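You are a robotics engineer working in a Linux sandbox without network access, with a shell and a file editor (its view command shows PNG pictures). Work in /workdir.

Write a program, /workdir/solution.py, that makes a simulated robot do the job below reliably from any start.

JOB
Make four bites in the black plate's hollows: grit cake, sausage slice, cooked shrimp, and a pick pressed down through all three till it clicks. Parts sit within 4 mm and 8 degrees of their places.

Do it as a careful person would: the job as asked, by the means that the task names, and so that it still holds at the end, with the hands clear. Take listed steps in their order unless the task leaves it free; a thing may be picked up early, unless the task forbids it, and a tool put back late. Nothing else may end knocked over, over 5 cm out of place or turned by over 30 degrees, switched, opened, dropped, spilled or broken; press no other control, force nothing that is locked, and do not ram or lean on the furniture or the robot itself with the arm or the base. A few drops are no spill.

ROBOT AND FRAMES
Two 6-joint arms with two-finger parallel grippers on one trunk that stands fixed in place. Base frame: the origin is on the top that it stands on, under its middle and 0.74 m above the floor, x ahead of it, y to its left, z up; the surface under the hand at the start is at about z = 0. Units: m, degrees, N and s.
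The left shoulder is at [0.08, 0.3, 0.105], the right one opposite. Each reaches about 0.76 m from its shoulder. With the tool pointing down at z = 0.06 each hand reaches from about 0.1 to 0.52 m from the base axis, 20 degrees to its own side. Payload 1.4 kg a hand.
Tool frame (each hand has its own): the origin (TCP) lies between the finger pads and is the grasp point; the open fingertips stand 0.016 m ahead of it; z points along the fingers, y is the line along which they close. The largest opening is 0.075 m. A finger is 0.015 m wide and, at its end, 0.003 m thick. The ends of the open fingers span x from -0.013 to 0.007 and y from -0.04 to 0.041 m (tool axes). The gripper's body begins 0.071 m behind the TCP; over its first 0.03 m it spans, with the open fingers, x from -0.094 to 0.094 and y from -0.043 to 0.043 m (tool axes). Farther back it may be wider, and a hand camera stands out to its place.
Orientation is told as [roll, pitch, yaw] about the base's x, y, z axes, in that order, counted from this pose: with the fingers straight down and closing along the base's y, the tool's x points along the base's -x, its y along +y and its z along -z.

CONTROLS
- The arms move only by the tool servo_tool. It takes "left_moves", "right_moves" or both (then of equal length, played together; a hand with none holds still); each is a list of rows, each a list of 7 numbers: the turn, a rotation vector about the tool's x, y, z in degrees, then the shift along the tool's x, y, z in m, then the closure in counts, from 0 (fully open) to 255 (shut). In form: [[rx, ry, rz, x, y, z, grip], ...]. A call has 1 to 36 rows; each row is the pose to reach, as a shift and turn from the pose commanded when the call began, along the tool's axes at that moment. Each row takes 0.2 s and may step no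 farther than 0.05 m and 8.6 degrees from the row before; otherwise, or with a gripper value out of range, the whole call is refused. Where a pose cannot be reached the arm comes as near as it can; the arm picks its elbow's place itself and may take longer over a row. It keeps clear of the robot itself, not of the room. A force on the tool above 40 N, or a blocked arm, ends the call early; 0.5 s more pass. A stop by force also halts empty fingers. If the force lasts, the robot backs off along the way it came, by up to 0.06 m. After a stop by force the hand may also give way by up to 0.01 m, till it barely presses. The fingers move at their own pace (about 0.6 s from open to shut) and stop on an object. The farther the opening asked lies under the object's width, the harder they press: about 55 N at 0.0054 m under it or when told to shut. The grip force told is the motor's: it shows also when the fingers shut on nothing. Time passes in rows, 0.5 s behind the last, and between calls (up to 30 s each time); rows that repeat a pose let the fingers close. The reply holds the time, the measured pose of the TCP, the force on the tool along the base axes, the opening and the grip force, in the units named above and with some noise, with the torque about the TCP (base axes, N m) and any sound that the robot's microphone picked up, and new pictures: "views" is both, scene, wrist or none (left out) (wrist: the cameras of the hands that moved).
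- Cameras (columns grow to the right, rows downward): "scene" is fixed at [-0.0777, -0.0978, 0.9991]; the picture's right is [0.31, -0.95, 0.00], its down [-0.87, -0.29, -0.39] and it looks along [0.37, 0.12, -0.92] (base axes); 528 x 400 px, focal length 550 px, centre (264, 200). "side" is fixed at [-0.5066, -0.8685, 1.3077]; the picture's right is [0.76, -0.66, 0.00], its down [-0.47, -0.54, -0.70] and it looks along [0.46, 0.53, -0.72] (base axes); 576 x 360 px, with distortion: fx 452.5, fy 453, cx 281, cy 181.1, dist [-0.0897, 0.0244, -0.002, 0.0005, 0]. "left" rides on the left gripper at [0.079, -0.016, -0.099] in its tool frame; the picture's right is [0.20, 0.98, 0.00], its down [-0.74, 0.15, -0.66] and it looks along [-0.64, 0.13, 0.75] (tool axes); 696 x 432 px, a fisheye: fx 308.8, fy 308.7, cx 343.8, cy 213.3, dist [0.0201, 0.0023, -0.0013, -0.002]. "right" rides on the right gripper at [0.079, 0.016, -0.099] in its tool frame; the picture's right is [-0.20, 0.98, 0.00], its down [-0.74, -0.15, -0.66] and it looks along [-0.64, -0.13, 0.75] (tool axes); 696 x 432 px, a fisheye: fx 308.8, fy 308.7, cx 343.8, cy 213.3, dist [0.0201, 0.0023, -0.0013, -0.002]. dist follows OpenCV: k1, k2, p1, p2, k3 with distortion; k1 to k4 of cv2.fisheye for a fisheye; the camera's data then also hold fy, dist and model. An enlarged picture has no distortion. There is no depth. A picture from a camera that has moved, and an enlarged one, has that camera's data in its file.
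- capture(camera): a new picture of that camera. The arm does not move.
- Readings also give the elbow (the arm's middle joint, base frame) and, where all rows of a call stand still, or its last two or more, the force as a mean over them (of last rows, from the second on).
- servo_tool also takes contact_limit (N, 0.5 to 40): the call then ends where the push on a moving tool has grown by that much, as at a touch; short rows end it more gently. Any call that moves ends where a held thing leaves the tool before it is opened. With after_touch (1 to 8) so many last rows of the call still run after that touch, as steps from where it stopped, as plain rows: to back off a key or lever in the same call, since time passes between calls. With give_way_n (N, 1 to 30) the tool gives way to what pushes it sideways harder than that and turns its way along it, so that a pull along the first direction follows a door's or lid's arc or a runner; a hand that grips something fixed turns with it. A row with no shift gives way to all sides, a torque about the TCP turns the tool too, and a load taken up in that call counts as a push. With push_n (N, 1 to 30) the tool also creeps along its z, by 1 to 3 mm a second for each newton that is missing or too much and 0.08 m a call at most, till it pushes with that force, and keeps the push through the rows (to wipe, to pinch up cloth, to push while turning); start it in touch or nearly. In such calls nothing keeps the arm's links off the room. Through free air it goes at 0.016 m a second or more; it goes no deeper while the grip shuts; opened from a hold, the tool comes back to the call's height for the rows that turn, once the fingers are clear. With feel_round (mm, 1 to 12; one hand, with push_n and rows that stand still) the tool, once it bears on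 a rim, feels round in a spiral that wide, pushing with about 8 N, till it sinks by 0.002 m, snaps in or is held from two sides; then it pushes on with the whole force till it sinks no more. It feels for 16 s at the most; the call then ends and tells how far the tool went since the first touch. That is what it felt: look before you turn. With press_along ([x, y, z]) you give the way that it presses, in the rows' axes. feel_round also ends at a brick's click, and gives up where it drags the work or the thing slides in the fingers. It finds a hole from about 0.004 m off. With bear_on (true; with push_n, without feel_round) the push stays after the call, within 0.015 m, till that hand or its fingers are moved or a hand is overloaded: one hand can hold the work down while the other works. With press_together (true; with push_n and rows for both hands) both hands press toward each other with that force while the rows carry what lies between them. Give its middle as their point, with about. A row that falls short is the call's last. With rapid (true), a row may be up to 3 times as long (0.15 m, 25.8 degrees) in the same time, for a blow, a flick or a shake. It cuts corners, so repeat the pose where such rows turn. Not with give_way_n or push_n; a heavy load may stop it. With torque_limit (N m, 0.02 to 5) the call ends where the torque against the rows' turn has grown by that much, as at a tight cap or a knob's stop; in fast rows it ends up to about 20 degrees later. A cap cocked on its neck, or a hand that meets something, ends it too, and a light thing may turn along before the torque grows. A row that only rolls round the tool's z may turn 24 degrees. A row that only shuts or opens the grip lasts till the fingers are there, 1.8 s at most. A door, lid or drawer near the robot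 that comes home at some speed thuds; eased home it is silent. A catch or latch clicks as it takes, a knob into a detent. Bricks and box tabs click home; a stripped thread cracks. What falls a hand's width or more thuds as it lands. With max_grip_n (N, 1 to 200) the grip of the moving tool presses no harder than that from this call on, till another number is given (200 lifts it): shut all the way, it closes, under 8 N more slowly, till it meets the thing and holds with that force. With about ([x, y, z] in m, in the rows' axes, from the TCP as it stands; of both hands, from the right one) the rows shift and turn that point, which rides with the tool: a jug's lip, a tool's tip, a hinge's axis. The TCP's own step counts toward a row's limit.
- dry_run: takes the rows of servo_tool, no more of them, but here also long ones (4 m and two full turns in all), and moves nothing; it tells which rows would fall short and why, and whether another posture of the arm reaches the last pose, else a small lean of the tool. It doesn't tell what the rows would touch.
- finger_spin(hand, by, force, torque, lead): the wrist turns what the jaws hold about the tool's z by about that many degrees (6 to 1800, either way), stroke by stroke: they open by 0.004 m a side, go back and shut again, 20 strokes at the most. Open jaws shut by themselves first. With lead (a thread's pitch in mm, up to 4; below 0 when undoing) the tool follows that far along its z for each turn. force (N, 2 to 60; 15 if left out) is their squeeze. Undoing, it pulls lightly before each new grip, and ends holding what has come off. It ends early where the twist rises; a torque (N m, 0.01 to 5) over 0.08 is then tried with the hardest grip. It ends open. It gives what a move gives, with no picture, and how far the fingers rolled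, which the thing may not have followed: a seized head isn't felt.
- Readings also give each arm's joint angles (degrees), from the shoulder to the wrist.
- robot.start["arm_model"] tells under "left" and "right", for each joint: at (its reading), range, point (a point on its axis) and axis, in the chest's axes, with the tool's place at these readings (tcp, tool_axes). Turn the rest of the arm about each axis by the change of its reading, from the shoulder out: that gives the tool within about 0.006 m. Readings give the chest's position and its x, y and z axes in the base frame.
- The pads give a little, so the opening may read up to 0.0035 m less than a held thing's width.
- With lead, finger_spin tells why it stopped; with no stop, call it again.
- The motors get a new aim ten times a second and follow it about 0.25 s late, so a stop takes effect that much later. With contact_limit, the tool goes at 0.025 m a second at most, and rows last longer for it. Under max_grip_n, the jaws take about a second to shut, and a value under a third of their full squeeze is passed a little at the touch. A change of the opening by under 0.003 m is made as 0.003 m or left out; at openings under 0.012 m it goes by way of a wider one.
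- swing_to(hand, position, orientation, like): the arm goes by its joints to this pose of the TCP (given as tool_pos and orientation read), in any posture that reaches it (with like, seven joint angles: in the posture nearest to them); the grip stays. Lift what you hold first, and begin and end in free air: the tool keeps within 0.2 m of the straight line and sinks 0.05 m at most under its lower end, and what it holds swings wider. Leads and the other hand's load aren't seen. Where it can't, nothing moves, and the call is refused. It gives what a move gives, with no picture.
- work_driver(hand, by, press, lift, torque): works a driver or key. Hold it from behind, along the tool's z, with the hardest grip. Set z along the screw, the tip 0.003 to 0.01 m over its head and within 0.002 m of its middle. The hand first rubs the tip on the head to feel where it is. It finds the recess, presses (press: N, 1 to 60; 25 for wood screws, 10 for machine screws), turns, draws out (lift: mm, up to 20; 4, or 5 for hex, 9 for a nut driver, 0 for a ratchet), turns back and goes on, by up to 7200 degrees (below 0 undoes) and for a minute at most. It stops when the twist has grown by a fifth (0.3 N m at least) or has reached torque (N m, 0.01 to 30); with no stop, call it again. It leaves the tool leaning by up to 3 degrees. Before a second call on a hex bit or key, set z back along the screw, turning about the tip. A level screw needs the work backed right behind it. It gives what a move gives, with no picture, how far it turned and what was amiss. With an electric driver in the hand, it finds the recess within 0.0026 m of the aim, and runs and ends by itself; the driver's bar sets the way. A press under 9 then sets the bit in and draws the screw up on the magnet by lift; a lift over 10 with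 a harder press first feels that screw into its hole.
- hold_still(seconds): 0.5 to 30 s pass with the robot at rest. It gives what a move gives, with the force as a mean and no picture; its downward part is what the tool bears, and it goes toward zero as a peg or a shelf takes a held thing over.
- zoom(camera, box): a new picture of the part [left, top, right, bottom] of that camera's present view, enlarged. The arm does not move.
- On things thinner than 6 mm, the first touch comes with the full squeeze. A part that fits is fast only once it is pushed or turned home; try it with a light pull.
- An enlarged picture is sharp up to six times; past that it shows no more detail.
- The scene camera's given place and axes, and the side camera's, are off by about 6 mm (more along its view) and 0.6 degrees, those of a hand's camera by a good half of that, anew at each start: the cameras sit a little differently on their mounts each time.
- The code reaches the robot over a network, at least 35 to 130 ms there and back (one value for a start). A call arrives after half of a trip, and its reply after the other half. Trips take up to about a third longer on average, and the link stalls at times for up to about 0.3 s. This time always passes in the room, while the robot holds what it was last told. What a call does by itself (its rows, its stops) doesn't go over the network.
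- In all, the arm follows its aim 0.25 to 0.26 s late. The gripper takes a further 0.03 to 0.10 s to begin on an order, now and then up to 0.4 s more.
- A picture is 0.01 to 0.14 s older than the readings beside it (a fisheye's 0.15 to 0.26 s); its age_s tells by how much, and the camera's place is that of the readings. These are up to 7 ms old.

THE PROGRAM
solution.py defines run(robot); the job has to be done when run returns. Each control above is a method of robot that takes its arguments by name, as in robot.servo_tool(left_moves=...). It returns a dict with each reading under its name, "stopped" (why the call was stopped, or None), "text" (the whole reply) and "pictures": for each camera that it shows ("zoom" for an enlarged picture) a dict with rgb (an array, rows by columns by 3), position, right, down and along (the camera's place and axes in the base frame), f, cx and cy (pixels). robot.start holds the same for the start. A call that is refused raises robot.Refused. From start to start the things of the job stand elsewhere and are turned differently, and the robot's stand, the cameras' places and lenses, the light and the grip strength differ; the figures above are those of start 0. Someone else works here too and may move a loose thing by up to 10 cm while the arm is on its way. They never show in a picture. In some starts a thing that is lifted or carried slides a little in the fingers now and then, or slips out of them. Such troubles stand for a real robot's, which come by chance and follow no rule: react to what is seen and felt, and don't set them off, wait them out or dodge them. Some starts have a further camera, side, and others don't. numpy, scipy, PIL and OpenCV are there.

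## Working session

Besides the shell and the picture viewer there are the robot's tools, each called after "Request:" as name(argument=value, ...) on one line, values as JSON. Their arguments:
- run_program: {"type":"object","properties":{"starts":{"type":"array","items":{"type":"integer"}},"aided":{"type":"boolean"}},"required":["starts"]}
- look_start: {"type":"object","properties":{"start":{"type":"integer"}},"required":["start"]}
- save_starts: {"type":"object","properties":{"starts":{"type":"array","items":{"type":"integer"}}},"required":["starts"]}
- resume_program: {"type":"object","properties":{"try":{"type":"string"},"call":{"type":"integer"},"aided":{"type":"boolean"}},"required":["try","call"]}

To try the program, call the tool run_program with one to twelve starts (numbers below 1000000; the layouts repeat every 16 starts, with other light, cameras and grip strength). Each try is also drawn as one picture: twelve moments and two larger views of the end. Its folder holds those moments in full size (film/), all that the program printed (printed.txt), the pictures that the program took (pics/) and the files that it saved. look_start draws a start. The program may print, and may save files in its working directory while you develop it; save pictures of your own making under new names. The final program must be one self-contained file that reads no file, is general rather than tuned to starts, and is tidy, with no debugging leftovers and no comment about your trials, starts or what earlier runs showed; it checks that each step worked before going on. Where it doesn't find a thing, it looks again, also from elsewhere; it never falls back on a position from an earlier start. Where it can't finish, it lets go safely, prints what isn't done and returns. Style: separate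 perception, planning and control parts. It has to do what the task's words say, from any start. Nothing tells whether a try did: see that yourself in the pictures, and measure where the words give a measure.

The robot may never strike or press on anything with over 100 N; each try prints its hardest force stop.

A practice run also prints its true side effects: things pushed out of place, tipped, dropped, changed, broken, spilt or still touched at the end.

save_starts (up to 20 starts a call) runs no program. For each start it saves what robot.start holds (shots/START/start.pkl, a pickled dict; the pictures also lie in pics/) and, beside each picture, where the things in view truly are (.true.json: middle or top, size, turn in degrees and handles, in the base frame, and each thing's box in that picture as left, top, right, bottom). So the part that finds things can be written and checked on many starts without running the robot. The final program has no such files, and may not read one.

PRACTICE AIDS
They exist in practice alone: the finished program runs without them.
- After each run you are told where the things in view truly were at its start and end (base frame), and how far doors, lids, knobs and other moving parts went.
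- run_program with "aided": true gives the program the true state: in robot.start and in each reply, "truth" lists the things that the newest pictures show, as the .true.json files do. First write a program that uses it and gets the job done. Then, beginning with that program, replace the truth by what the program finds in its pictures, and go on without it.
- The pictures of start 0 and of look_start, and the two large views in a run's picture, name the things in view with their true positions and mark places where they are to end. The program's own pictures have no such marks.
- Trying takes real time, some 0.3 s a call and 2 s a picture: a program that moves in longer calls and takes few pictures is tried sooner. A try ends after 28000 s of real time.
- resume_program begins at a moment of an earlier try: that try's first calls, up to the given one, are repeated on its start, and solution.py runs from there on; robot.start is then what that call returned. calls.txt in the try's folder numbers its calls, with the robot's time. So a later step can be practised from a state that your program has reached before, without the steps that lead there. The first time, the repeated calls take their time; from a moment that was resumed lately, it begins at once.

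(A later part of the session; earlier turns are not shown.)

```bash
cd /workdir && cat src/c1_kinematics.py src/c2_room.py src/c3_world.py
```

```text
# ======================================================================================== planning

HAND_WEIGHT = np.array([-0.03, 0, -0.1])  # where it acts, in tool axes
SAG = np.array([0, 1.6, -0.7, 6.5, 9.8, 0]) * DEG  # of each joint, for a metre of that weight's lever


class Kinematics:
    """One arm. Its angles are azimuth, shoulder, elbow, wrist pitch, wrist yaw and roll.

    forward and inverse go by the maker's model, as the readings do; tool and solve add the arm's own errors.
    """

    def __init__(self, model, chest):
        moving = np.ptp(model["range"], axis=1) > 0
        points = np.array(model["point"])[moving] + chest
        axes = np.array(model["axis"])[moving]
        tool = frame(np.add(model["tcp"], chest), turn(turn_vector(np.transpose(model["tool_axes"]))))
        wrist = points[5] + axes[5] * ((points[4] - points[5]) @ axes[5])
        self.base = points[0] * [1, 1, 0]
        self.shoulder = np.linalg.norm((points[1] - self.base)[:2]), points[1, 2]
        self.links = np.linalg.norm(np.diff([*points[1:4], wrist], axis=0), axis=1)
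        self.hand = tool[:3, :3].T @ (origin(tool) - wrist)
        self.set_errors(USUAL_ERRORS[:6], USUAL_ERRORS[6:12])
        angles = self.inverse(tool)
        signs = np.sign(np.sum(self.jacobian(angles)[3:].T * axes, axis=1))
        travel = (np.array(model["range"]).T - model["at"])[:, moving] * DEG
        self.low, self.high = np.sort(angles + signs * travel, axis=0)

    @staticmethod
    def bearings(azimuth):
        cos, sin = np.cos(azimuth), np.sin(azimuth)
        return np.stack([cos, sin, 0 * cos], -1), np.stack([-sin, cos, 0 * cos], -1)

    def chain(self, angles):
        """The tool's pose, the joints (shoulder, elbow, forearm's end, wrist) and the wrist's outward side."""
        out, across = self.bearings(angles[..., 0])
        joints = [self.base + self.shoulder[0] * out + self.shoulder[1] * UP]
        for index, length in enumerate(self.links):
            pitch = angles[..., 1:index + 2].sum(-1, keepdims=True)
            along = np.sin(pitch) * out + np.cos(pitch) * UP
            joints.append(joints[-1] + length * along)
        normal = np.cos(pitch) * out - np.sin(pitch) * UP
        yaw, roll = angles[..., 4:5], angles[..., 5:6]
        z = np.cos(yaw) * along + np.sin(yaw) * across
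        x = np.cos(roll) * normal - np.sin(roll) * np.cross(z, normal)
        axes = np.stack([x, np.cross(z, x), z], -1)
        return frame(joints[-1] + axes @ self.hand, axes), joints, -normal

    def forward(self, angles):
        return self.chain(angles)[0]

    def inverse(self, tool):
        """The angles for tool poses; NaN where the arm is too short."""
        x, y, z = (tool[..., :3, index] for index in range(3))
        wrist = origin(tool) - tool[..., :3, :3] @ self.hand - self.base
        azimuth = np.arctan2(wrist[..., 1], wrist[..., 0])
        out, across = self.bearings(azimuth)
        pitch = np.arctan2(np.sum(z * out, -1), z[..., 2]) % (2 * np.pi)
        upper, fore, last = self.links
        reach = np.sum(wrist * out, -1) - last * np.sin(pitch) - self.shoulder[0]
        rise = wrist[..., 2] - last * np.cos(pitch) - self.shoulder[1]
        cosine = (reach ** 2 + rise ** 2 - upper ** 2 - fore ** 2) / (2 * upper * fore)
        elbow = np.arccos(np.where(abs(cosine) < 1, cosine, np.nan))
        shoulder = np.arctan2(reach, rise) - np.arctan2(fore * np.sin(elbow), upper + fore * cosine)
        normal = np.cos(pitch)[..., None] * out - np.sin(pitch)[..., None] * UP
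        return np.stack([azimuth, shoulder, elbow, pitch - shoulder - elbow, np.arcsin(np.sum(z * across, -1)),
                         np.arctan2(np.sum(normal * y, -1), np.sum(normal * x, -1))], -1)

    def jacobian(self, angles):
        return difference(self.forward(angles + 1e-5 * np.eye(6)), self.forward(angles)).T / 1e-5

    def set_errors(self, offsets, foot_step):
        self.offsets, self.stand = offsets, nudged(frame(self.base), foot_step) @ frame(-self.base)

    def sag(self, angles):
        tool, joints, outward = self.chain(angles)
        weight, across = origin(tool @ frame(HAND_WEIGHT)), self.bearings(angles[..., 0])[1]
        levers = [np.sum(np.cross(joint - weight, UP) * axis, -1) for joint, axis in zip(joints, [across] * 3 + [outward])]
        return SAG * np.stack([0 * levers[0], *levers, 0 * levers[0]], -1)

    def true(self, read):
        return read + self.offsets + self.sag(read)

    def tool(self, read):
        """Where the tool truly is at these readings."""
        return self.stand @ self.forward(self.true(read))

    def solve(self, tool):
        """The readings at which the tool is truly at this pose."""
        read = self.inverse(inverse(self.stand) @ tool) - self.offsets
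        return read - self.sag(read)

    def margin(self, angles):
        """How far the nearest joint is from its end; negative out of reach."""
        return np.nan_to_num(np.minimum(angles - self.low, self.high - angles).min(-1), nan=-1.0)


Prism = namedtuple("Prism", "pose half corner")

# Balls that stand in for the left hand: x, y, z in tool axes, radius, wanted clearance. A finger's y counts from its pad.
FINGER_BALLS = np.array([
    [0.004, 0.002, 0.014, 0.002, 0.002], [-0.005, 0.002, 0.014, 0.002, 0.002], [0.003, 0.004, 0.003, 0.004, 0.008],
    [-0.016, 0.004, 0.002, 0.004, 0.008], [0.0, 0.006, -0.018, 0.007, 0.015], [-0.03, 0.006, -0.02, 0.007, 0.015],
    [-0.005, 0.012, -0.04, 0.012, 0.02], [-0.028, 0.011, -0.04, 0.011, 0.02], [-0.05, 0.01, -0.04, 0.011, 0.02],
    [-0.01, 0.026, -0.065, 0.018, 0.025], [-0.044, 0.026, -0.065, 0.018, 0.025], [-0.078, 0.026, -0.065, 0.018, 0.025],
    [-0.078, 0.004, -0.064, 0.016, 0.025]])
BODY_BALLS = np.array([
    [-0.044, 0, -0.09, 0.048, 0.025], [-0.044, 0, -0.14, 0.035, 0.025], [-0.044, 0, -0.18, 0.04, 0.025],
    [0.015, 0, -0.115, 0.015, 0.025], [0.05, -0.005, -0.11, 0.016, 0.025], [0.088, -0.016, -0.108, 0.02, 0.025]])
CLUTTER_HEIGHT = 0.12
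LEAST_ROOM = 0.2
JOINT_MARGIN = 3 * DEG


def block(pose, length, width, height, corner=0.0):
    """A box with rounded upright edges that stands on pose."""
    return Prism(pose @ frame([0, 0, height / 2]), np.array([length, width, height]) / 2, corner)


def post(pose, radius, height):
    return block(pose, 2 * radius, 2 * radius, height, radius)


def upright_distance(flat, upright):
    return np.hypot(np.maximum(flat, 0), np.maximum(upright, 0)) + np.minimum(np.maximum(flat, upright), 0)


def robot_prisms(arms, own=None):
    """The mast, both arms' feet and, but for the one that moves, the arms as they are parked."""
    feet = [level(apply(arm.stand, arm.base) * [1, 1, 0]) for arm in arms]
    mast = level(np.mean([origin(foot) - arm.base for arm, foot in zip(arms, feet)], axis=0))
    prisms = [post(mast, 0.055, 0.05), post(mast, 0.04, 0.11), post(mast @ frame(axes=turn([0, -15 * DEG, 0])), 0.03, 0.8)]
    for arm, foot in zip(arms, feet):
        prisms += [block(foot, 0.072, 0.2, 0.006), post(foot, 0.04, 0.11)]
        if arm is not own:
            prisms += [post(shifted(foot, 0.05 * UP), 0.055, 0.1), post(shifted(foot, 0.15 * UP), 0.11, 0.3)]
    return prisms


def prism_distance(prisms, points):
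    """From points to the nearest prism."""
    nearest = np.inf
    for pose, half, corner in prisms:
        beyond = abs(apply(inverse(pose), points)) - half
        flat = upright_distance(beyond[..., 0] + corner, beyond[..., 1] + corner) - corner
        nearest = np.minimum(nearest, upright_distance(flat, beyond[..., 2]))
    return nearest


class Space:
    """What one arm must keep clear of.

    clutter is a top view of the distance to things that are no part of the job; shunned are postures that went badly.
    """

    def __init__(self, kinematics, prisms, clutter=None, shunned=()):
        self.kinematics, self.prisms, self.clutter, self.shunned = kinematics, prisms, clutter, shunned

    def balls(self, angles, opening, load):
        """Centres for each posture, radii and wanted clearances; then shoulder and elbow."""
        tool, joints, outward = self.kinematics.chain(self.kinematics.true(angles))
        finger = FINGER_BALLS + [0, opening / 2, 0, 0, 0]
        body = BODY_BALLS * [1, np.sign(self.kinematics.base[1]), 1, 1, 1]
        hand = np.vstack([finger, finger * [1, -1, 1, 1, 1], body, *load])
        _, elbow, fore, wrist = joints
        arm = np.stack([wrist + 0.062 * outward, fore, *np.linspace(fore, elbow, 5)[1:]], -2)
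        sizes = np.vstack([hand[:, 3:], np.tile([0.043, 0.025], (arm.shape[-2], 1))])
        centres = apply(self.kinematics.stand, np.concatenate([apply(tool, hand[:, :3]), arm], -2))
        return centres, sizes[:, 0], sizes[:, 1], apply(self.kinematics.stand, joints[:2])

    def rate(self, angles, opening, load=()):
        """For each posture the room at its tightest spot (1 is ample) and a cost for being near things."""
        room, cost = np.full(len(angles), -1.0), np.full(len(angles), np.inf)
        within = self.kinematics.margin(angles) > JOINT_MARGIN
        if within.any():
            centres, radii, wanted, (shoulder, elbow) = self.balls(angles[within], opening, load)
            distance = np.minimum(prism_distance(self.prisms, centres), centres[..., 2])
            upper, from_shoulder = (elbow - shoulder)[:, None], centres[:, :-4] - shoulder[:, None]
            share = np.clip(np.sum(from_shoulder * upper, -1) / np.sum(upper ** 2, -1), 0, 1)
            to_upper_arm = np.linalg.norm(from_shoulder - share[..., None] * upper, axis=-1) - 0.046
            distance[:, :-4] = np.minimum(distance[:, :-4], to_upper_arm)
            room[within] = ((distance - radii) / wanted).min(-1)
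            cost[within] = 4 * np.clip(1 - room[within], 0, None) ** 2
            if self.clutter is not None:
                aside = sample(self.clutter, TopView.cells(centres), 1.0)
                free = upright_distance(aside, centres[..., 2] - CLUTTER_HEIGHT) - radii
                cost[within] += np.clip((0.02 - free.min(-1)) / 0.05, 0, 2)
        return room, cost


def parked(kinematics):
    """The arm folded up high and turned to its own side."""
    return np.array([100 * np.sign(kinematics.base[1]), -20, 90, 70, 0, 0]) * DEG


def lookout(kinematics, azimuth):
    """A posture from which the hand's camera looks down on the table; azimuth counts towards the arm's own side."""
    side = np.sign(kinematics.base[1])
    return np.array([azimuth * side, -20 * DEG, 95 * DEG, 95 * DEG, 0, 90 * DEG * side])


def raised(kinematics, angles, height):
    """A posture with the tool higher up, leaning outward as far as the joints ask."""
    tool = kinematics.tool(angles)
    _, across = kinematics.bearings(angles[0])
    steps = np.array([np.r_[height * UP, -lean * DEG * across] for lean in range(0, 60, 5)])
    postures = kinematics.solve(nudged(tool, steps))
    return postures[kinematics.margin(postures) > 2 * JOINT_MARGIN][:1]


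def plan_route(space, start, goal, opening, load, barred_leg):
    """Postures that lead from start to goal by straight lines in the joints, or None.

    barred_leg tells the first leg of a route that the robot itself would not allow, if any.
    """
    kinematics = space.kinematics
    ends = np.array([start, goal])
    postures = [ends] + [raised(kinematics, end, height) for end in ends for height in (0.035, 0.07, 0.13)]
    postures += [[[azimuth, -15 * DEG, elbow * DEG, 70 * DEG, 0, roll]] for elbow in (85, 105)
                 for azimuth, roll in (*ends[:, [0, 5]], ends[:, [0, 5]].mean(0))]
    postures = np.vstack(postures)
    least = min(LEAST_ROOM, space.rate(ends, opening, load)[0].clip(-0.9).min() - 0.05)
    costs = np.zeros((len(postures),) * 2)
    for first, second in itertools.combinations(range(len(postures)), 2):
        span = np.linalg.norm((postures[second] - postures[first]) * [1, 1, 1, 0.6, 0.5, 0.4])
        line = np.linspace(postures[first], postures[second], 4 + int(span / 0.06))[1:-1]
        room, cost = space.rate(line, opening, load)
        if room.min() > least:
            costs[first, second] = 0.1 + span + cost.max() + cost.mean()
        if second == 1 and room.min() > 1 and cost.max() == 0 and barred_leg(ends) is None:
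            return ends
    for _ in range(20):
        _, before = dijkstra(costs, directed=False, indices=1, return_predecessors=True)
        if before[0] < 0:
            break
        route = [0]
        while route[-1] != 1:
            route.append(before[route[-1]])
        leg = barred_leg(postures[route])
        if leg is None:
            return postures[route]
        costs[tuple(sorted(route[leg:leg + 2]))] = 0
    return None


class World:
    """What is known of the table, in the scene camera's reckoning. A bite's parts have their poses in its hollow's frame."""

    def __init__(self, arms):
        self.arms = arms
        self.plate, self.card, self.clutter = None, None, None
        self.loose, self.stands, self.spots = [], [], []
        self.bites = [[] for _ in HOLLOWS]
        self.shunned = {arm: [] for arm in arms}
        self.retakes = Counter()

    def site(self, hollow):
        return self.plate @ frame(HOLLOWS[hollow])

    def stack(self, hollow):
        return [Part(part.kind, self.site(hollow) @ part.pose) for part in self.bites[hollow]]

    def placed(self):
        return [part for hollow in range(len(HOLLOWS)) for part in self.stack(hollow)]

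    def lacking(self, kind):
        return [hollow for hollow, bite in enumerate(self.bites) if len(bite) <= KINDS.index(kind)]

    def short_of(self, kind):
        return sum(part.kind is kind for part in self.loose) < len(self.lacking(kind))

    def next_step(self):
        """The kind of part that the card asks for next and the hollows that it may go to; None when all is done."""
        for kind, hollows in STEPS:
            waiting = [hollow for hollow in self.lacking(kind) if hollow in hollows]
            if waiting:
                return kind, waiting
        return None

    def on_plate(self, part):
        return rounded_box(*origin(inverse(self.plate) @ part.pose)[:2], *PLATE_SIZE[:2] / 2, PLATE_CORNER) < 0

    def strays(self):
        """The loose parts on the plate, topmost first."""
        return sorted(filter(self.on_plate, self.loose), key=lambda part: -origin(part.pose)[2])

    def move_plate(self, pose):
        for part in self.strays():
            part.pose = pose @ inverse(self.plate) @ part.pose
        self.plate = pose

    def accept(self, part, hollow):
        """A loose part that sits well becomes the top of that bite. Tells whether it did."""
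        if not self.sits_well(part, hollow):
            self.retakes[part.kind, hollow] += 1
            return False
        self.loose.remove(part)
        self.bites[hollow].append(Part(part.kind, inverse(self.site(hollow)) @ part.pose))
        return True

    def sits_well(self, part, hollow):
        """Whether a part lies safely within the job's limits, and so that a pick will pass. The margin shrinks with each retake."""
        goal, more = self.goal(part.kind, hollow), min(self.retakes[part.kind, hollow], 3)
        if part.kind in (CAKE, PICK):
            return apart(part.pose, goal) < 0.0027 + 0.0004 * more
        return apart(part.pose, self.site(hollow)) < 0.0027 + 0.0003 * more and apart(part.pose, goal) < 0.002 + 0.0005 * more and (
            part.kind is SAUSAGE or abs(wrap(heading(part.pose) - heading(goal))) < (5 + 0.7 * more) * DEG)

    def goal(self, kind, hollow):
        """A pick goes over the holes beneath it; a slice half way between the cake's hole and the hollow's middle."""
        holes = [origin(part.pose) for part in self.bites[hollow][:2]]
        marks = {PICK: holes, SAUSAGE: [*holes[:1], UP]}.get(kind) or [UP]
        return self.site(hollow) @ level([*np.mean(marks, axis=0)[:2], kind.seat], SHRIMP_TURN)

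    def prisms(self, but=None, slack=0.003):
        """All things on the table but one, those that are less well known taken as wider by slack."""
        card = self.card @ frame(axes=turn([0, CARD_LEAN, 0])) @ frame([0.1, 0, 0])
        prisms = [block(card, 0.2 + 2 * slack, CARD_WIDTH + 2 * slack, CARD_LENGTH),
                  block(self.card @ frame([WALL_BEHIND_CARD + 0.5, 0, 0]), 1, 3, 1),
                  block(self.plate, *PLATE_SIZE, PLATE_CORNER), *self.stands]
        prisms += [post(part.pose, part.kind.radius + slack, part.kind.height) for part in self.loose if part is not but]
        return prisms + [post(part.pose, part.kind.radius, part.kind.height) for part in self.placed()]

    def space(self, kinematics, but=None, slack=0.003):
        return Space(kinematics, self.prisms(but, slack) + robot_prisms(self.arms, kinematics), self.clutter, self.shunned[kinematics])

    def map_table(self, tops):
        """Notes the holder and tray, the clutter and the free spots from top views, of which the first is the newest."""
        bare = tops[0].bare()
        self.stands = [stand for stand in self.stands if not sample(np.uint8(bare), TopView.cells(origin(stand.pose)[None]), 0)]
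        for part in self.loose:
            foot = level(origin(part.pose) * [1, 1, 0])
            if part.kind in STANDS and not self.on_plate(part) and all(apart(foot, stand.pose) > 0.01 for stand in self.stands):
                self.stands.append(post(foot, *STANDS[part.kind]))
        distance = prism_distance(self.prisms() + robot_prisms(self.arms), tops[0].points)
        clear = np.uint8((distance < 0.045) | np.any([top.bare() for top in tops], axis=0) | ~np.any([top.seen for top in tops], axis=0))
        outside, inside = (cv2.distanceTransform(mask, cv2.DIST_L2, 5) for mask in (clear, 1 - clear))
        self.clutter = np.minimum(outside - inside, 1000) * TopView.STEP
        free = np.minimum(cv2.distanceTransform(np.uint8(bare), cv2.DIST_L2, 5) * TopView.STEP, distance)
        between_arms = (abs(tops[0].points[..., 1]) < 0.3) & (abs(tops[0].points[..., 0] - 0.25) < 0.2)
        self.spots = [origin(pose) for pose, _ in tops[0].peaks([free * between_arms], 0.04, 0.07)]
```

```bash
cd /workdir && cat src/c4_moves.py src/b1_view.py src/b0_shapes.py
```

```text
LEANS = np.array([-35, -28, -20, -10, 0, 7, 15, 22, 29, 35, 40, 44, 48]) * DEG
SPINS = np.arange(0, 360, 10) * DEG
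SHRIMP_PINCH = 65 * DEG  # the line along which it is closed on best
PLAY_TO_TAKE, PLAY_TO_LEAVE = 0.018, 0.012  # of the open fingers
NO_WAY = 100.0

# An arm takes a part with the tool at grip, in the part's frame; it goes to a hollow, or first to a spot on the table.
Move = namedtuple("Move", "cost arm part grip hollow spot")


def grips(kind):
    """The tool's poses on a part, for each lean and spin."""
    axes = turn(np.outer(SPINS, UP)) @ turn(np.outer(-LEANS, [0, 1, 0]))[:, None] @ FINGERS_DOWN
    lowest = (axes @ (FINGER * [1, 0, 1] - PAD_POINT).T)[..., 2, :].min(-1)
    return frame(np.multiply.outer(kind.clearance - lowest, UP) - axes @ PAD_POINT + SHRIMP_MIDDLE * (kind is SHRIMP), axes)


def grip_costs(kind):
    costs = ((LEANS[:, None] - kind.lean) / (30 * DEG)) ** 2 + 0 * SPINS
    if kind is SHRIMP:
        askew = abs(wrap(2 * (SPINS + 90 * DEG - SHRIMP_PINCH))) / 2
        costs += np.where(askew < 26 * DEG, (askew / (25 * DEG)) ** 2, np.inf)
    return costs


def hover(tool, kind):
    """Above this pose of the tool, and so far on that the camera sees past a held part."""
    ahead = unit(np.cross(tool[..., :3, 1], UP))
    lean = np.sum(ahead * tool[..., :3, 2], -1, keepdims=True)
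    return shifted(tool, kind.lift * UP + np.clip(0.012 - 0.06 * lean, 0, None) * ahead)


def posture_costs(space, tools, kind, play):
    """What it costs to have the hand at these poses and above them: nearness to things and to the arm's limits."""
    total = 0
    for poses in (tools, hover(tools, kind)):
        angles = space.kinematics.solve(poses).reshape(-1, 6)
        room, cost = space.rate(angles, kind.width + play)
        ease = np.minimum(space.kinematics.margin(angles), 0.6 * np.nan_to_num(angles[:, 2] - 5 * DEG))
        cost += np.clip(1 - ease / (15 * DEG), 0, None) ** 2 + 0.5 * angles[:, 4] ** 2 + 0.02 * angles[:, 5] ** 2
        for other in space.shunned:
            cost += 3 / (1 + np.sum((angles - other) ** 2, 1) / (15 * DEG) ** 2)
        total = total + np.where((room > LEAST_ROOM) & (ease > 5 * DEG), cost, np.inf)
    return total.reshape(tools.shape[:-2])


def best_grip(kind, taking, leaving):
    """The cheapest grip that serves at both ends, and its cost. A round part may be left at any spin."""
    costs = grip_costs(kind) + taking + (leaving if kind is SHRIMP else leaving.min(1, keepdims=True))
    return min(costs.min(), NO_WAY), grips(kind)[np.unravel_index(costs.argmin(), costs.shape)]


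def choose_move(world, arms, parts, lacking, hollows, busy):
    """The next of these parts for one of these hollows, chosen so that all the lacking ones can be served."""
    kind, strays = parts[0].kind, [part for part in parts if world.on_plate(part)]
    moves = {}
    for arm in arms:
        space = world.space(arm.kinematics, *strays[:1])
        leaving = [posture_costs(space, world.goal(kind, hollow) @ grips(kind), kind, PLAY_TO_LEAVE) for hollow in lacking]
        for row, part in enumerate(parts):
            taking = posture_costs(world.space(arm.kinematics, part), part.pose @ grips(kind), kind, PLAY_TO_TAKE)
            for column, hollow in enumerate(lacking):
                cost, grip = best_grip(kind, taking, leaving[column])
                if (row, column) not in moves or cost < moves[row, column].cost:
                    moves[row, column] = Move(cost, arm, part, grip, hollow, None)
    costs = np.array([moves[pair].cost for pair in sorted(moves)]).reshape(len(parts), len(lacking))
    paired = [moves[pair] for pair in zip(*linear_sum_assignment(costs))]
    return min((move for move in paired if move.hollow in hollows), default=None,
               key=lambda move: move.cost + (move.arm is not busy))


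def choose_relay(world, arms, part, hollow):
    """The best move to a free spot from which the part can go on to its hollow."""
    kind, best = part.kind, Move(NO_WAY, None, part, None, None, None)
    spaces = [world.space(arm.kinematics, part) for arm in arms]

    def tables(pose, play):
        return [posture_costs(space, pose @ grips(kind), kind, play) for space in spaces]

    taking, leaving = tables(part.pose, PLAY_TO_TAKE), tables(world.goal(kind, hollow), PLAY_TO_LEAVE)
    for spot in world.spots * (kind is not PICK) + [origin(part.pose)] * (not world.on_plate(part)):
        between = tables(level(spot), PLAY_TO_TAKE)
        for steps in range(0, len(SPINS), 2 if kind is SHRIMP else len(SPINS)):
            turned = np.roll(between, -steps, axis=2)
            onward = min(best_grip(kind, *ends)[0] for ends in zip(turned, leaving))
            for arm, *ends in zip(arms, taking, turned):
                cost, grip = best_grip(kind, *ends)
                if cost + onward < best.cost:
                    best = Move(cost + onward, arm, part, grip, None, level(spot, SPINS[steps]))
    return best


def choose_release(space, kind, goal, in_hand):
    """The spin of the goal that suits the arm best, if the part is round, and its cost."""
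    spins = level([0, 0, 0], SPINS[:1] if kind is SHRIMP else SPINS)
    costs = posture_costs(space, goal @ spins @ inverse(in_hand), kind, PLAY_TO_LEAVE)
    return spins[costs.argmin()], costs.min()


def load_balls(kind, in_hand):
    """Balls that stand in for a held part."""
    radius = min(kind.radius, kind.height / 2)
    heights = np.linspace(radius, kind.height - radius, int(np.ceil(kind.height / radius / 2)))
    centres = np.unique(np.vstack([ring(kind.radius - radius, height, 8) for height in heights]), axis=0)
    return [[*centre, radius, 0.012] for centre in apply(in_hand, centres)]


def calibration_postures(space, plate, count=7):
    """Postures, as unlike each other as may be, from which the hand's camera sees much of the plate."""
    kinematics, chance = space.kinematics, np.random.default_rng(0)
    along, distance, lean, side, spin = chance.uniform(
        [-0.12, 0.08, -10 * DEG, -20 * DEG, -90 * DEG], [0.12, 0.16, 30 * DEG, 20 * DEG, 90 * DEG], (400, 5)).T
    points = apply(plate, np.outer(along, [1, 0, 0]) + PLATE_SIZE[2] * UP)
    azimuth = np.arctan2(*(points - kinematics.base).T[1::-1])
    axes = Rotation.from_euler("ZYX", np.column_stack([azimuth, -lean, side])).as_matrix() @ turn(np.outer(spin, UP)) @ FINGERS_DOWN
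    postures = kinematics.solve(frame(points - distance[:, None] * axes[:, :, 2], axes))
    postures = postures[(space.rate(postures, FULL_OPENING)[0] > 1) & (postures[:, 2] > 25 * DEG)]
    if len(postures) < count:
        return postures
    scaled = postures / postures.std(0)
    chosen = [np.linalg.norm(scaled - scaled.mean(0), axis=1).argmin()]
    while len(chosen) < count:
        chosen.append(np.linalg.norm(scaled[:, None] - scaled[chosen], axis=2).min(1).argmax())
    return postures[sorted(chosen, key=lambda index: postures[index, 5])]


# ====================================================================================== perception

def camera_pose(picture):
    axes = np.column_stack([picture["right"], picture["down"], picture["along"]])
    return frame(picture["position"], turn(turn_vector(axes)))


def blur(image, sigma):
    return cv2.GaussianBlur(image, (0, 0), sigma)


def ramp(values, low, high):
    return np.clip((values - low) / (high - low), 0, 1)


def sample(image, pixels, outside=np.nan):
    """The image's values at pixel positions of any shape."""
    columns, rows = np.nan_to_num(pixels, nan=-9).astype(np.float32).reshape(-1, pixels.shape[-2], 2).transpose(2, 0, 1)
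    values = cv2.remap(image, columns, rows, cv2.INTER_LINEAR, borderValue=(outside,) * 4)
    return values.reshape(pixels.shape[:-1] + image.shape[2:])


class View:
    """A picture and the pose of its camera."""

    def __init__(self, picture, pose=None, on_hand=False):
        self.rgb = picture["rgb"].astype(np.float32)
        self.pose = camera_pose(picture) if pose is None else pose
        self.focal = np.array([picture["f"], picture.get("fy", picture["f"])])
        self.centre = np.array([picture["cx"], picture["cy"]]) - 0.5
        self.fisheye = picture["dist"] if picture.get("model") == "fisheye" else None
        self.hidden = np.zeros(self.rgb.shape[:2], np.uint8)
        if self.fisheye is not None:
            self.hidden[:] = 1
            cv2.circle(self.hidden, np.int32(self.centre).tolist(), int(0.475 * self.rgb.shape[1]), 0, -1)
        if on_hand:
            self.hidden[int(self.centre[1] + 0.34 * self.focal[1]):] = 1
        self.colours = np.where(self.hidden[..., None], np.nan, hues(blur(self.rgb, 0.8)))

    def without(self, pieces, margin=3):
        """The same view with what these pieces cover left out."""
        view = copy.copy(self)
        view.hidden = self.hidden | self.covering(pieces, margin)
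        view.colours = np.where(view.hidden[..., None], np.nan, self.colours)
        return view

    def project(self, points):
        local = apply(inverse(self.pose), points)
        if self.fisheye is None:
            return local[..., :2] / np.maximum(local[..., 2:], 1e-3) * self.focal + self.centre
        aside = np.linalg.norm(local[..., :2], axis=-1, keepdims=True) + 1e-12
        angle = np.minimum(np.arctan2(aside, local[..., 2:]), 1.5)
        return local[..., :2] / aside * angle * np.polyval([*self.fisheye[::-1], 1], angle ** 2) * self.focal + self.centre

    def scale(self, point):
        """Pixels to a metre at this point."""
        return self.focal[0] / np.linalg.norm(point - origin(self.pose))

    def covering(self, pieces, margin=0):
        """A mask of convex pieces, each given by points."""
        mask = np.zeros_like(self.hidden)
        for piece in pieces:
            hull = cv2.convexHull(np.int32(self.project(piece).clip(-2000, 3000) * 8))
            cv2.fillConvexPoly(mask, hull, 1, shift=3)
        return cv2.dilate(mask, cv2.getStructuringElement(cv2.MORPH_ELLIPSE, (2 * margin + 1,) * 2))


def hues(rgb):
    """Redness, yellowness and lightness, on a scale that shadows only shift in lightness."""
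    red, green, blue = np.log(np.maximum(rgb, 0) + 4).transpose(2, 0, 1)
    return np.dstack([red - green, green - blue, np.log(rgb.mean(2).clip(0) + 4)])


class TopView:
    """A level plane of a view as seen from straight above, in colours that count from the table's."""

    STEP = 0.0015
    CORNER, SIZE = np.array([-0.2, -0.75]), (600, 1000)

    def __init__(self, view, height, table=None):
        self.view, self.height = view, height
        rows, columns = np.mgrid[:self.SIZE[1], :self.SIZE[0]]
        self.points = self.place(np.dstack([columns, rows]))
        pixels = view.project(self.points)
        steep = (origin(view.pose) - self.points)[..., 2] > 0.3 * np.linalg.norm(origin(view.pose) - self.points, axis=-1)
        self.seen = steep & (sample(view.hidden, pixels, 1) == 0)
        colours = hues(sample(blur(view.rgb, 0.5), pixels, 0))
        middle = self.seen & (abs(self.points[..., 0] - 0.25) < 0.25)
        self.table = np.median(colours[middle], axis=0) if table is None else table
        self.red, self.yellow, self.light = ((colours - self.table) * self.seen[..., None]).transpose(2, 0, 1)

    def place(self, cells):
        return np.concatenate([self.CORNER + self.STEP * cells, np.full(cells.shape[:-1] + (1,), self.height)], -1)

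    @classmethod
    def cells(cls, points):
        return (points[..., :2] - cls.CORNER) / cls.STEP

    def bare(self):
        """Where the table itself shows."""
        odd = (abs(self.red) > 0.12) | (abs(self.yellow) > 0.14) | (self.light < -1.1)
        return self.seen & (cv2.morphologyEx(np.uint8(odd), cv2.MORPH_OPEN, np.ones((5, 5))) == 0)

    def response(self, image, reach, inside, outside, yaw=0.0, shrink=1):
        """Everywhere, the image's mean over a pattern's inside less that over its outside; both test x and y."""
        step = self.STEP * shrink
        y, x = np.mgrid[-int(reach / step):int(reach / step) + 1, -int(reach / step):int(reach / step) + 1] * step
        x, y = x * np.cos(yaw) + y * np.sin(yaw), y * np.cos(yaw) - x * np.sin(yaw)
        kernel = inside(x, y) / inside(x, y).sum() - outside(x, y) / outside(x, y).sum()
        small = cv2.resize(image.astype(np.float32), None, fx=1 / shrink, fy=1 / shrink, interpolation=cv2.INTER_AREA)
        return cv2.resize(cv2.filter2D(small, -1, kernel, borderType=cv2.BORDER_CONSTANT), self.SIZE)

    def disc_response(self, image, inside, outside):
        """The same for two rings, each given by its inner and outer radius."""
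        def band(low, high):
            return lambda x, y: (np.hypot(x, y) >= low) & (np.hypot(x, y) <= high)
        return self.response(image, max(*inside, *outside), band(*inside), band(*outside))

    def peaks(self, scores, least, spacing, yaws=(0.0,)):
        """Poses and scores of the local maxima, best first; scores holds one layer for each yaw."""
        best = np.max(scores, axis=0) * self.seen
        found = []
        while best.max() > least and len(found) < 12:
            row, column = np.unravel_index(best.argmax(), best.shape)
            yaw = yaws[np.argmax([layer[row, column] for layer in scores])]
            found.append((level(self.points[row, column], yaw), float(best[row, column])))
            cv2.circle(best, (int(column), int(row)), int(spacing / self.STEP), 0, -1)
        return found


class Shape:
    """A thing as convex pieces, each given by points, and the rims of its dark holes.

    colour weighs redness, yellowness and lightness so that the thing, or each piece, stands out by about 1.
    Only the part of the outline within the span of heights is looked for.
    """

    def __init__(self, pieces, colour, step, rims=(), span=(-1, 1)):
        self.pieces, self.step, self.rims, self.span = pieces, step, rims, span
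        self.colours = np.broadcast_to(colour, (len(pieces), 3))

    def edges(self, view, pose):
        """Points on its edges in its own frame, the outward normals in the picture and the colour inside."""
        eye = origin(inverse(pose) @ view.pose)
        ahead = np.vstack(self.pieces).mean(0) - eye
        aside = np.cross(ahead, np.eye(3)[abs(ahead).argmin()])
        axes = np.array([aside, np.cross(ahead, aside), ahead])

        def flat(points):
            local = (points - eye) @ unit(axes).T
            return local[:, :2] / local[:, 2:]

        hulls = [piece[cv2.convexHull(np.float32(flat(piece) * 1e3), returnPoints=False)[:, 0]] for piece in self.pieces]
        walks = [self.walk(hull) for hull in hulls]
        points, tangents = np.concatenate(walks, axis=1)
        colours = np.repeat(self.colours, [len(walk[0]) for walk in walks], axis=0)
        free, spots = (points[:, 2] > self.span[0]) & (points[:, 2] < self.span[1]), flat(points)
        for hull in map(flat, hulls):
            sides, offsets = np.roll(hull, -1, 0) - hull, spots[:, None] - hull
            depth = (sides[:, 0] * offsets[..., 1] - sides[:, 1] * offsets[..., 0]) / np.linalg.norm(sides, axis=1)
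            free &= depth.min(1) < 1e-5
        points, tangents, colours = points[free], tangents[free], colours[free]
        for rim, least, most in self.rims:
            outward = unit(rim - rim.mean(0))
            facing = np.sum(outward * unit(eye - rim), axis=1)
            shown = (facing > least) & (facing < most)
            points, tangents = np.vstack([points, rim[shown]]), np.vstack([tangents, np.cross(outward[shown], UP)])
        along = view.project(apply(pose, points + 1e-4 * tangents)) - view.project(apply(pose, points))
        normals = unit(along[:, ::-1] * [1, -1])
        return points, normals, np.vstack([colours, np.tile(DARK, (len(points) - len(colours), 1))])

    def walk(self, corners):
        """Evenly spaced points round a closed line, and its direction at each."""
        sides = np.roll(corners, -1, 0) - corners
        lengths = np.linalg.norm(sides, axis=1)
        marks = np.arange(self.step / 2, lengths.sum(), self.step)
        side = np.searchsorted(np.cumsum(lengths), marks)
        tangents = sides[side] / lengths[side, None]
        return corners[side] + (marks - np.cumsum(lengths)[side] + lengths[side])[:, None] * tangents, tangents

    def squashed(self, direction, share):
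        """The same, only that share as wide in one direction."""
        shape = copy.copy(self)
        shape.pieces = [piece - (1 - share) * np.outer((piece - SHRIMP_MIDDLE) @ direction, direction) for piece in self.pieces]
        return shape

    def solid(self, pose):
        return [apply(pose, piece) for piece in self.pieces]


def lathe(profile, squash=1.0):
    """Points on a round body, from pairs of radius and height."""
    return np.vstack([ring(*pair) for pair in profile]) * [1, squash, 1]


def ball(x, y, z, radius):
    return lathe([(radius * np.cos(angle), radius * np.sin(angle)) for angle in np.linspace(-70, 70, 8) * DEG])[::3] + [x, y, z]


def plate_body():
    half = PLATE_SIZE[:2] / 2 - PLATE_CORNER
    body = lathe([(PLATE_CORNER, 0), (PLATE_CORNER, 0.011), (PLATE_CORNER - 0.001, PLATE_SIZE[2])])
    return np.vstack([body + [x * half[0], y * half[1], 0] for x in (-1, 1) for y in (-1, 1)])


def fingers(opening):
    """Both fingers in the tool's frame."""
    finger = FINGER + [0, opening / 2, 0]
    return Shape([piece * [1, side, 1] for piece in (finger[:7], finger[4:]) for side in (-1, 1)], DARK, 0.001)


DARK = np.array([0, 0, -4.0])
FINGER = 1e-3 * np.array([
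    [5.4, 0, 15.8], [5.6, 2.8, 16.6], [-5.1, 0, 15.9], [-17.8, 0, 1.8], [5.9, 7.7, -11.4], [5.5, 0.8, -10.9],
    [-29.5, 0.9, -10.4], [6.2, 22.3, -46.9], [3, 26.7, -53.2], [-52.8, 1.8, -46.8], [5.6, 3.7, -55.9], [-25.5, 29, -66]])
# A shrimp is a row of balls (x, y, z, radius) round its curl, which opens towards x, and a flat tail fan.
SHRIMP_BALLS = 1e-3 * np.array([
    [10.3, 10.0, 7.4, 7.3], [4.9, 13.0, 7.2, 8.2], [-1.0, 13.5, 7.0, 8.6], [-6.2, 11.8, 6.8, 8.9], [-10.4, 8.7, 6.6, 8.3],
    [-12.9, 4.3, 6.4, 7.7], [-13.8, -0.6, 6.1, 7.1], [-12.8, -5.6, 5.5, 6.4], [-9.9, -9.8, 5.0, 5.7], [-5.5, -12.8, 4.5, 5.0],
    [-0.2, -13.9, 3.9, 4.2], [5.4, -12.7, 3.4, 3.4]])
SHRIMP_FAN = 1e-3 * np.array([[7.4, -17.9, 2.2], [9.2, -9.4, 2.1], [20.6, -9.3, 2.1], [21, -15.6, 2.7], [18.8, -19.9, 2.8], [13.6, -25, 2]])

CARD_SHAPE = Shape([np.array([[up * np.sin(CARD_LEAN), side * CARD_WIDTH / 2, up * np.cos(CARD_LEAN)]
                              for up in (0, CARD_LENGTH) for side in (-1, 1)])], (-2, -4, 1), 0.005)
PLATE_OUTLINE = Shape([plate_body()], (-3, -3, 0), 0.004)
PLATE_SHAPE = Shape([plate_body()], (-3, -3, 0), 0.003, [
    rim for hollow in HOLLOWS
    for rim in ((ring(0.0295, 0.012) + hollow, -0.15, 1), (ring(0.0279, 0.0107) + hollow, -1, -0.3))], (0.01, 1))
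SHAPES = {
    CAKE: Shape([lathe([(0.025, 0), (0.0262, 0.003), (0.0262, 0.017), (0.025, 0.020)])], (-1, 4, 0), 0.0015, [(ring(HOLE_RADIUS, CAKE.height), -1, 1)]),
    SAUSAGE: Shape([lathe([(0.021, 0.0088), (0.0205, 0.010)])], (3, 0, 0), 0.0015, [(ring(HOLE_RADIUS, SAUSAGE.height), -1, 1)]),
    SHRIMP: Shape([np.vstack([ball(*first), ball(*second)]) for first, second in zip(SHRIMP_BALLS, SHRIMP_BALLS[1:])]
                  + [SHRIMP_FAN], (3, 2, 0), 0.0015),
    PICK: Shape([lathe([(0.004, 0.060), (0.007, 0.064), (0.007, 0.074), (0.004, 0.078)])], (2, 0, 0), 0.001),
}
SHRIMP_ON_SLICE = Shape(SHAPES[SHRIMP].pieces, (2, 0, 2), 0.0015)
PICK_SHAFT = lathe([(0.0004, 0), (0.002, 0.009), (0.002, 0.061)])
# The grip squashes the outline of a cake or slice, so only its hole counts while it is held.
HELD_SHAPES = {**SHAPES, PICK: Shape([*SHAPES[PICK].pieces, PICK_SHAFT], [(2, 0, 0), (-1, 2.5, 0)], 0.001, span=(-1, 0.067)),
               **{kind: Shape(SHAPES[kind].pieces, DARK, 0.01, SHAPES[kind].rims, (0, 0)) for kind in (CAKE, SAUSAGE)}}
```

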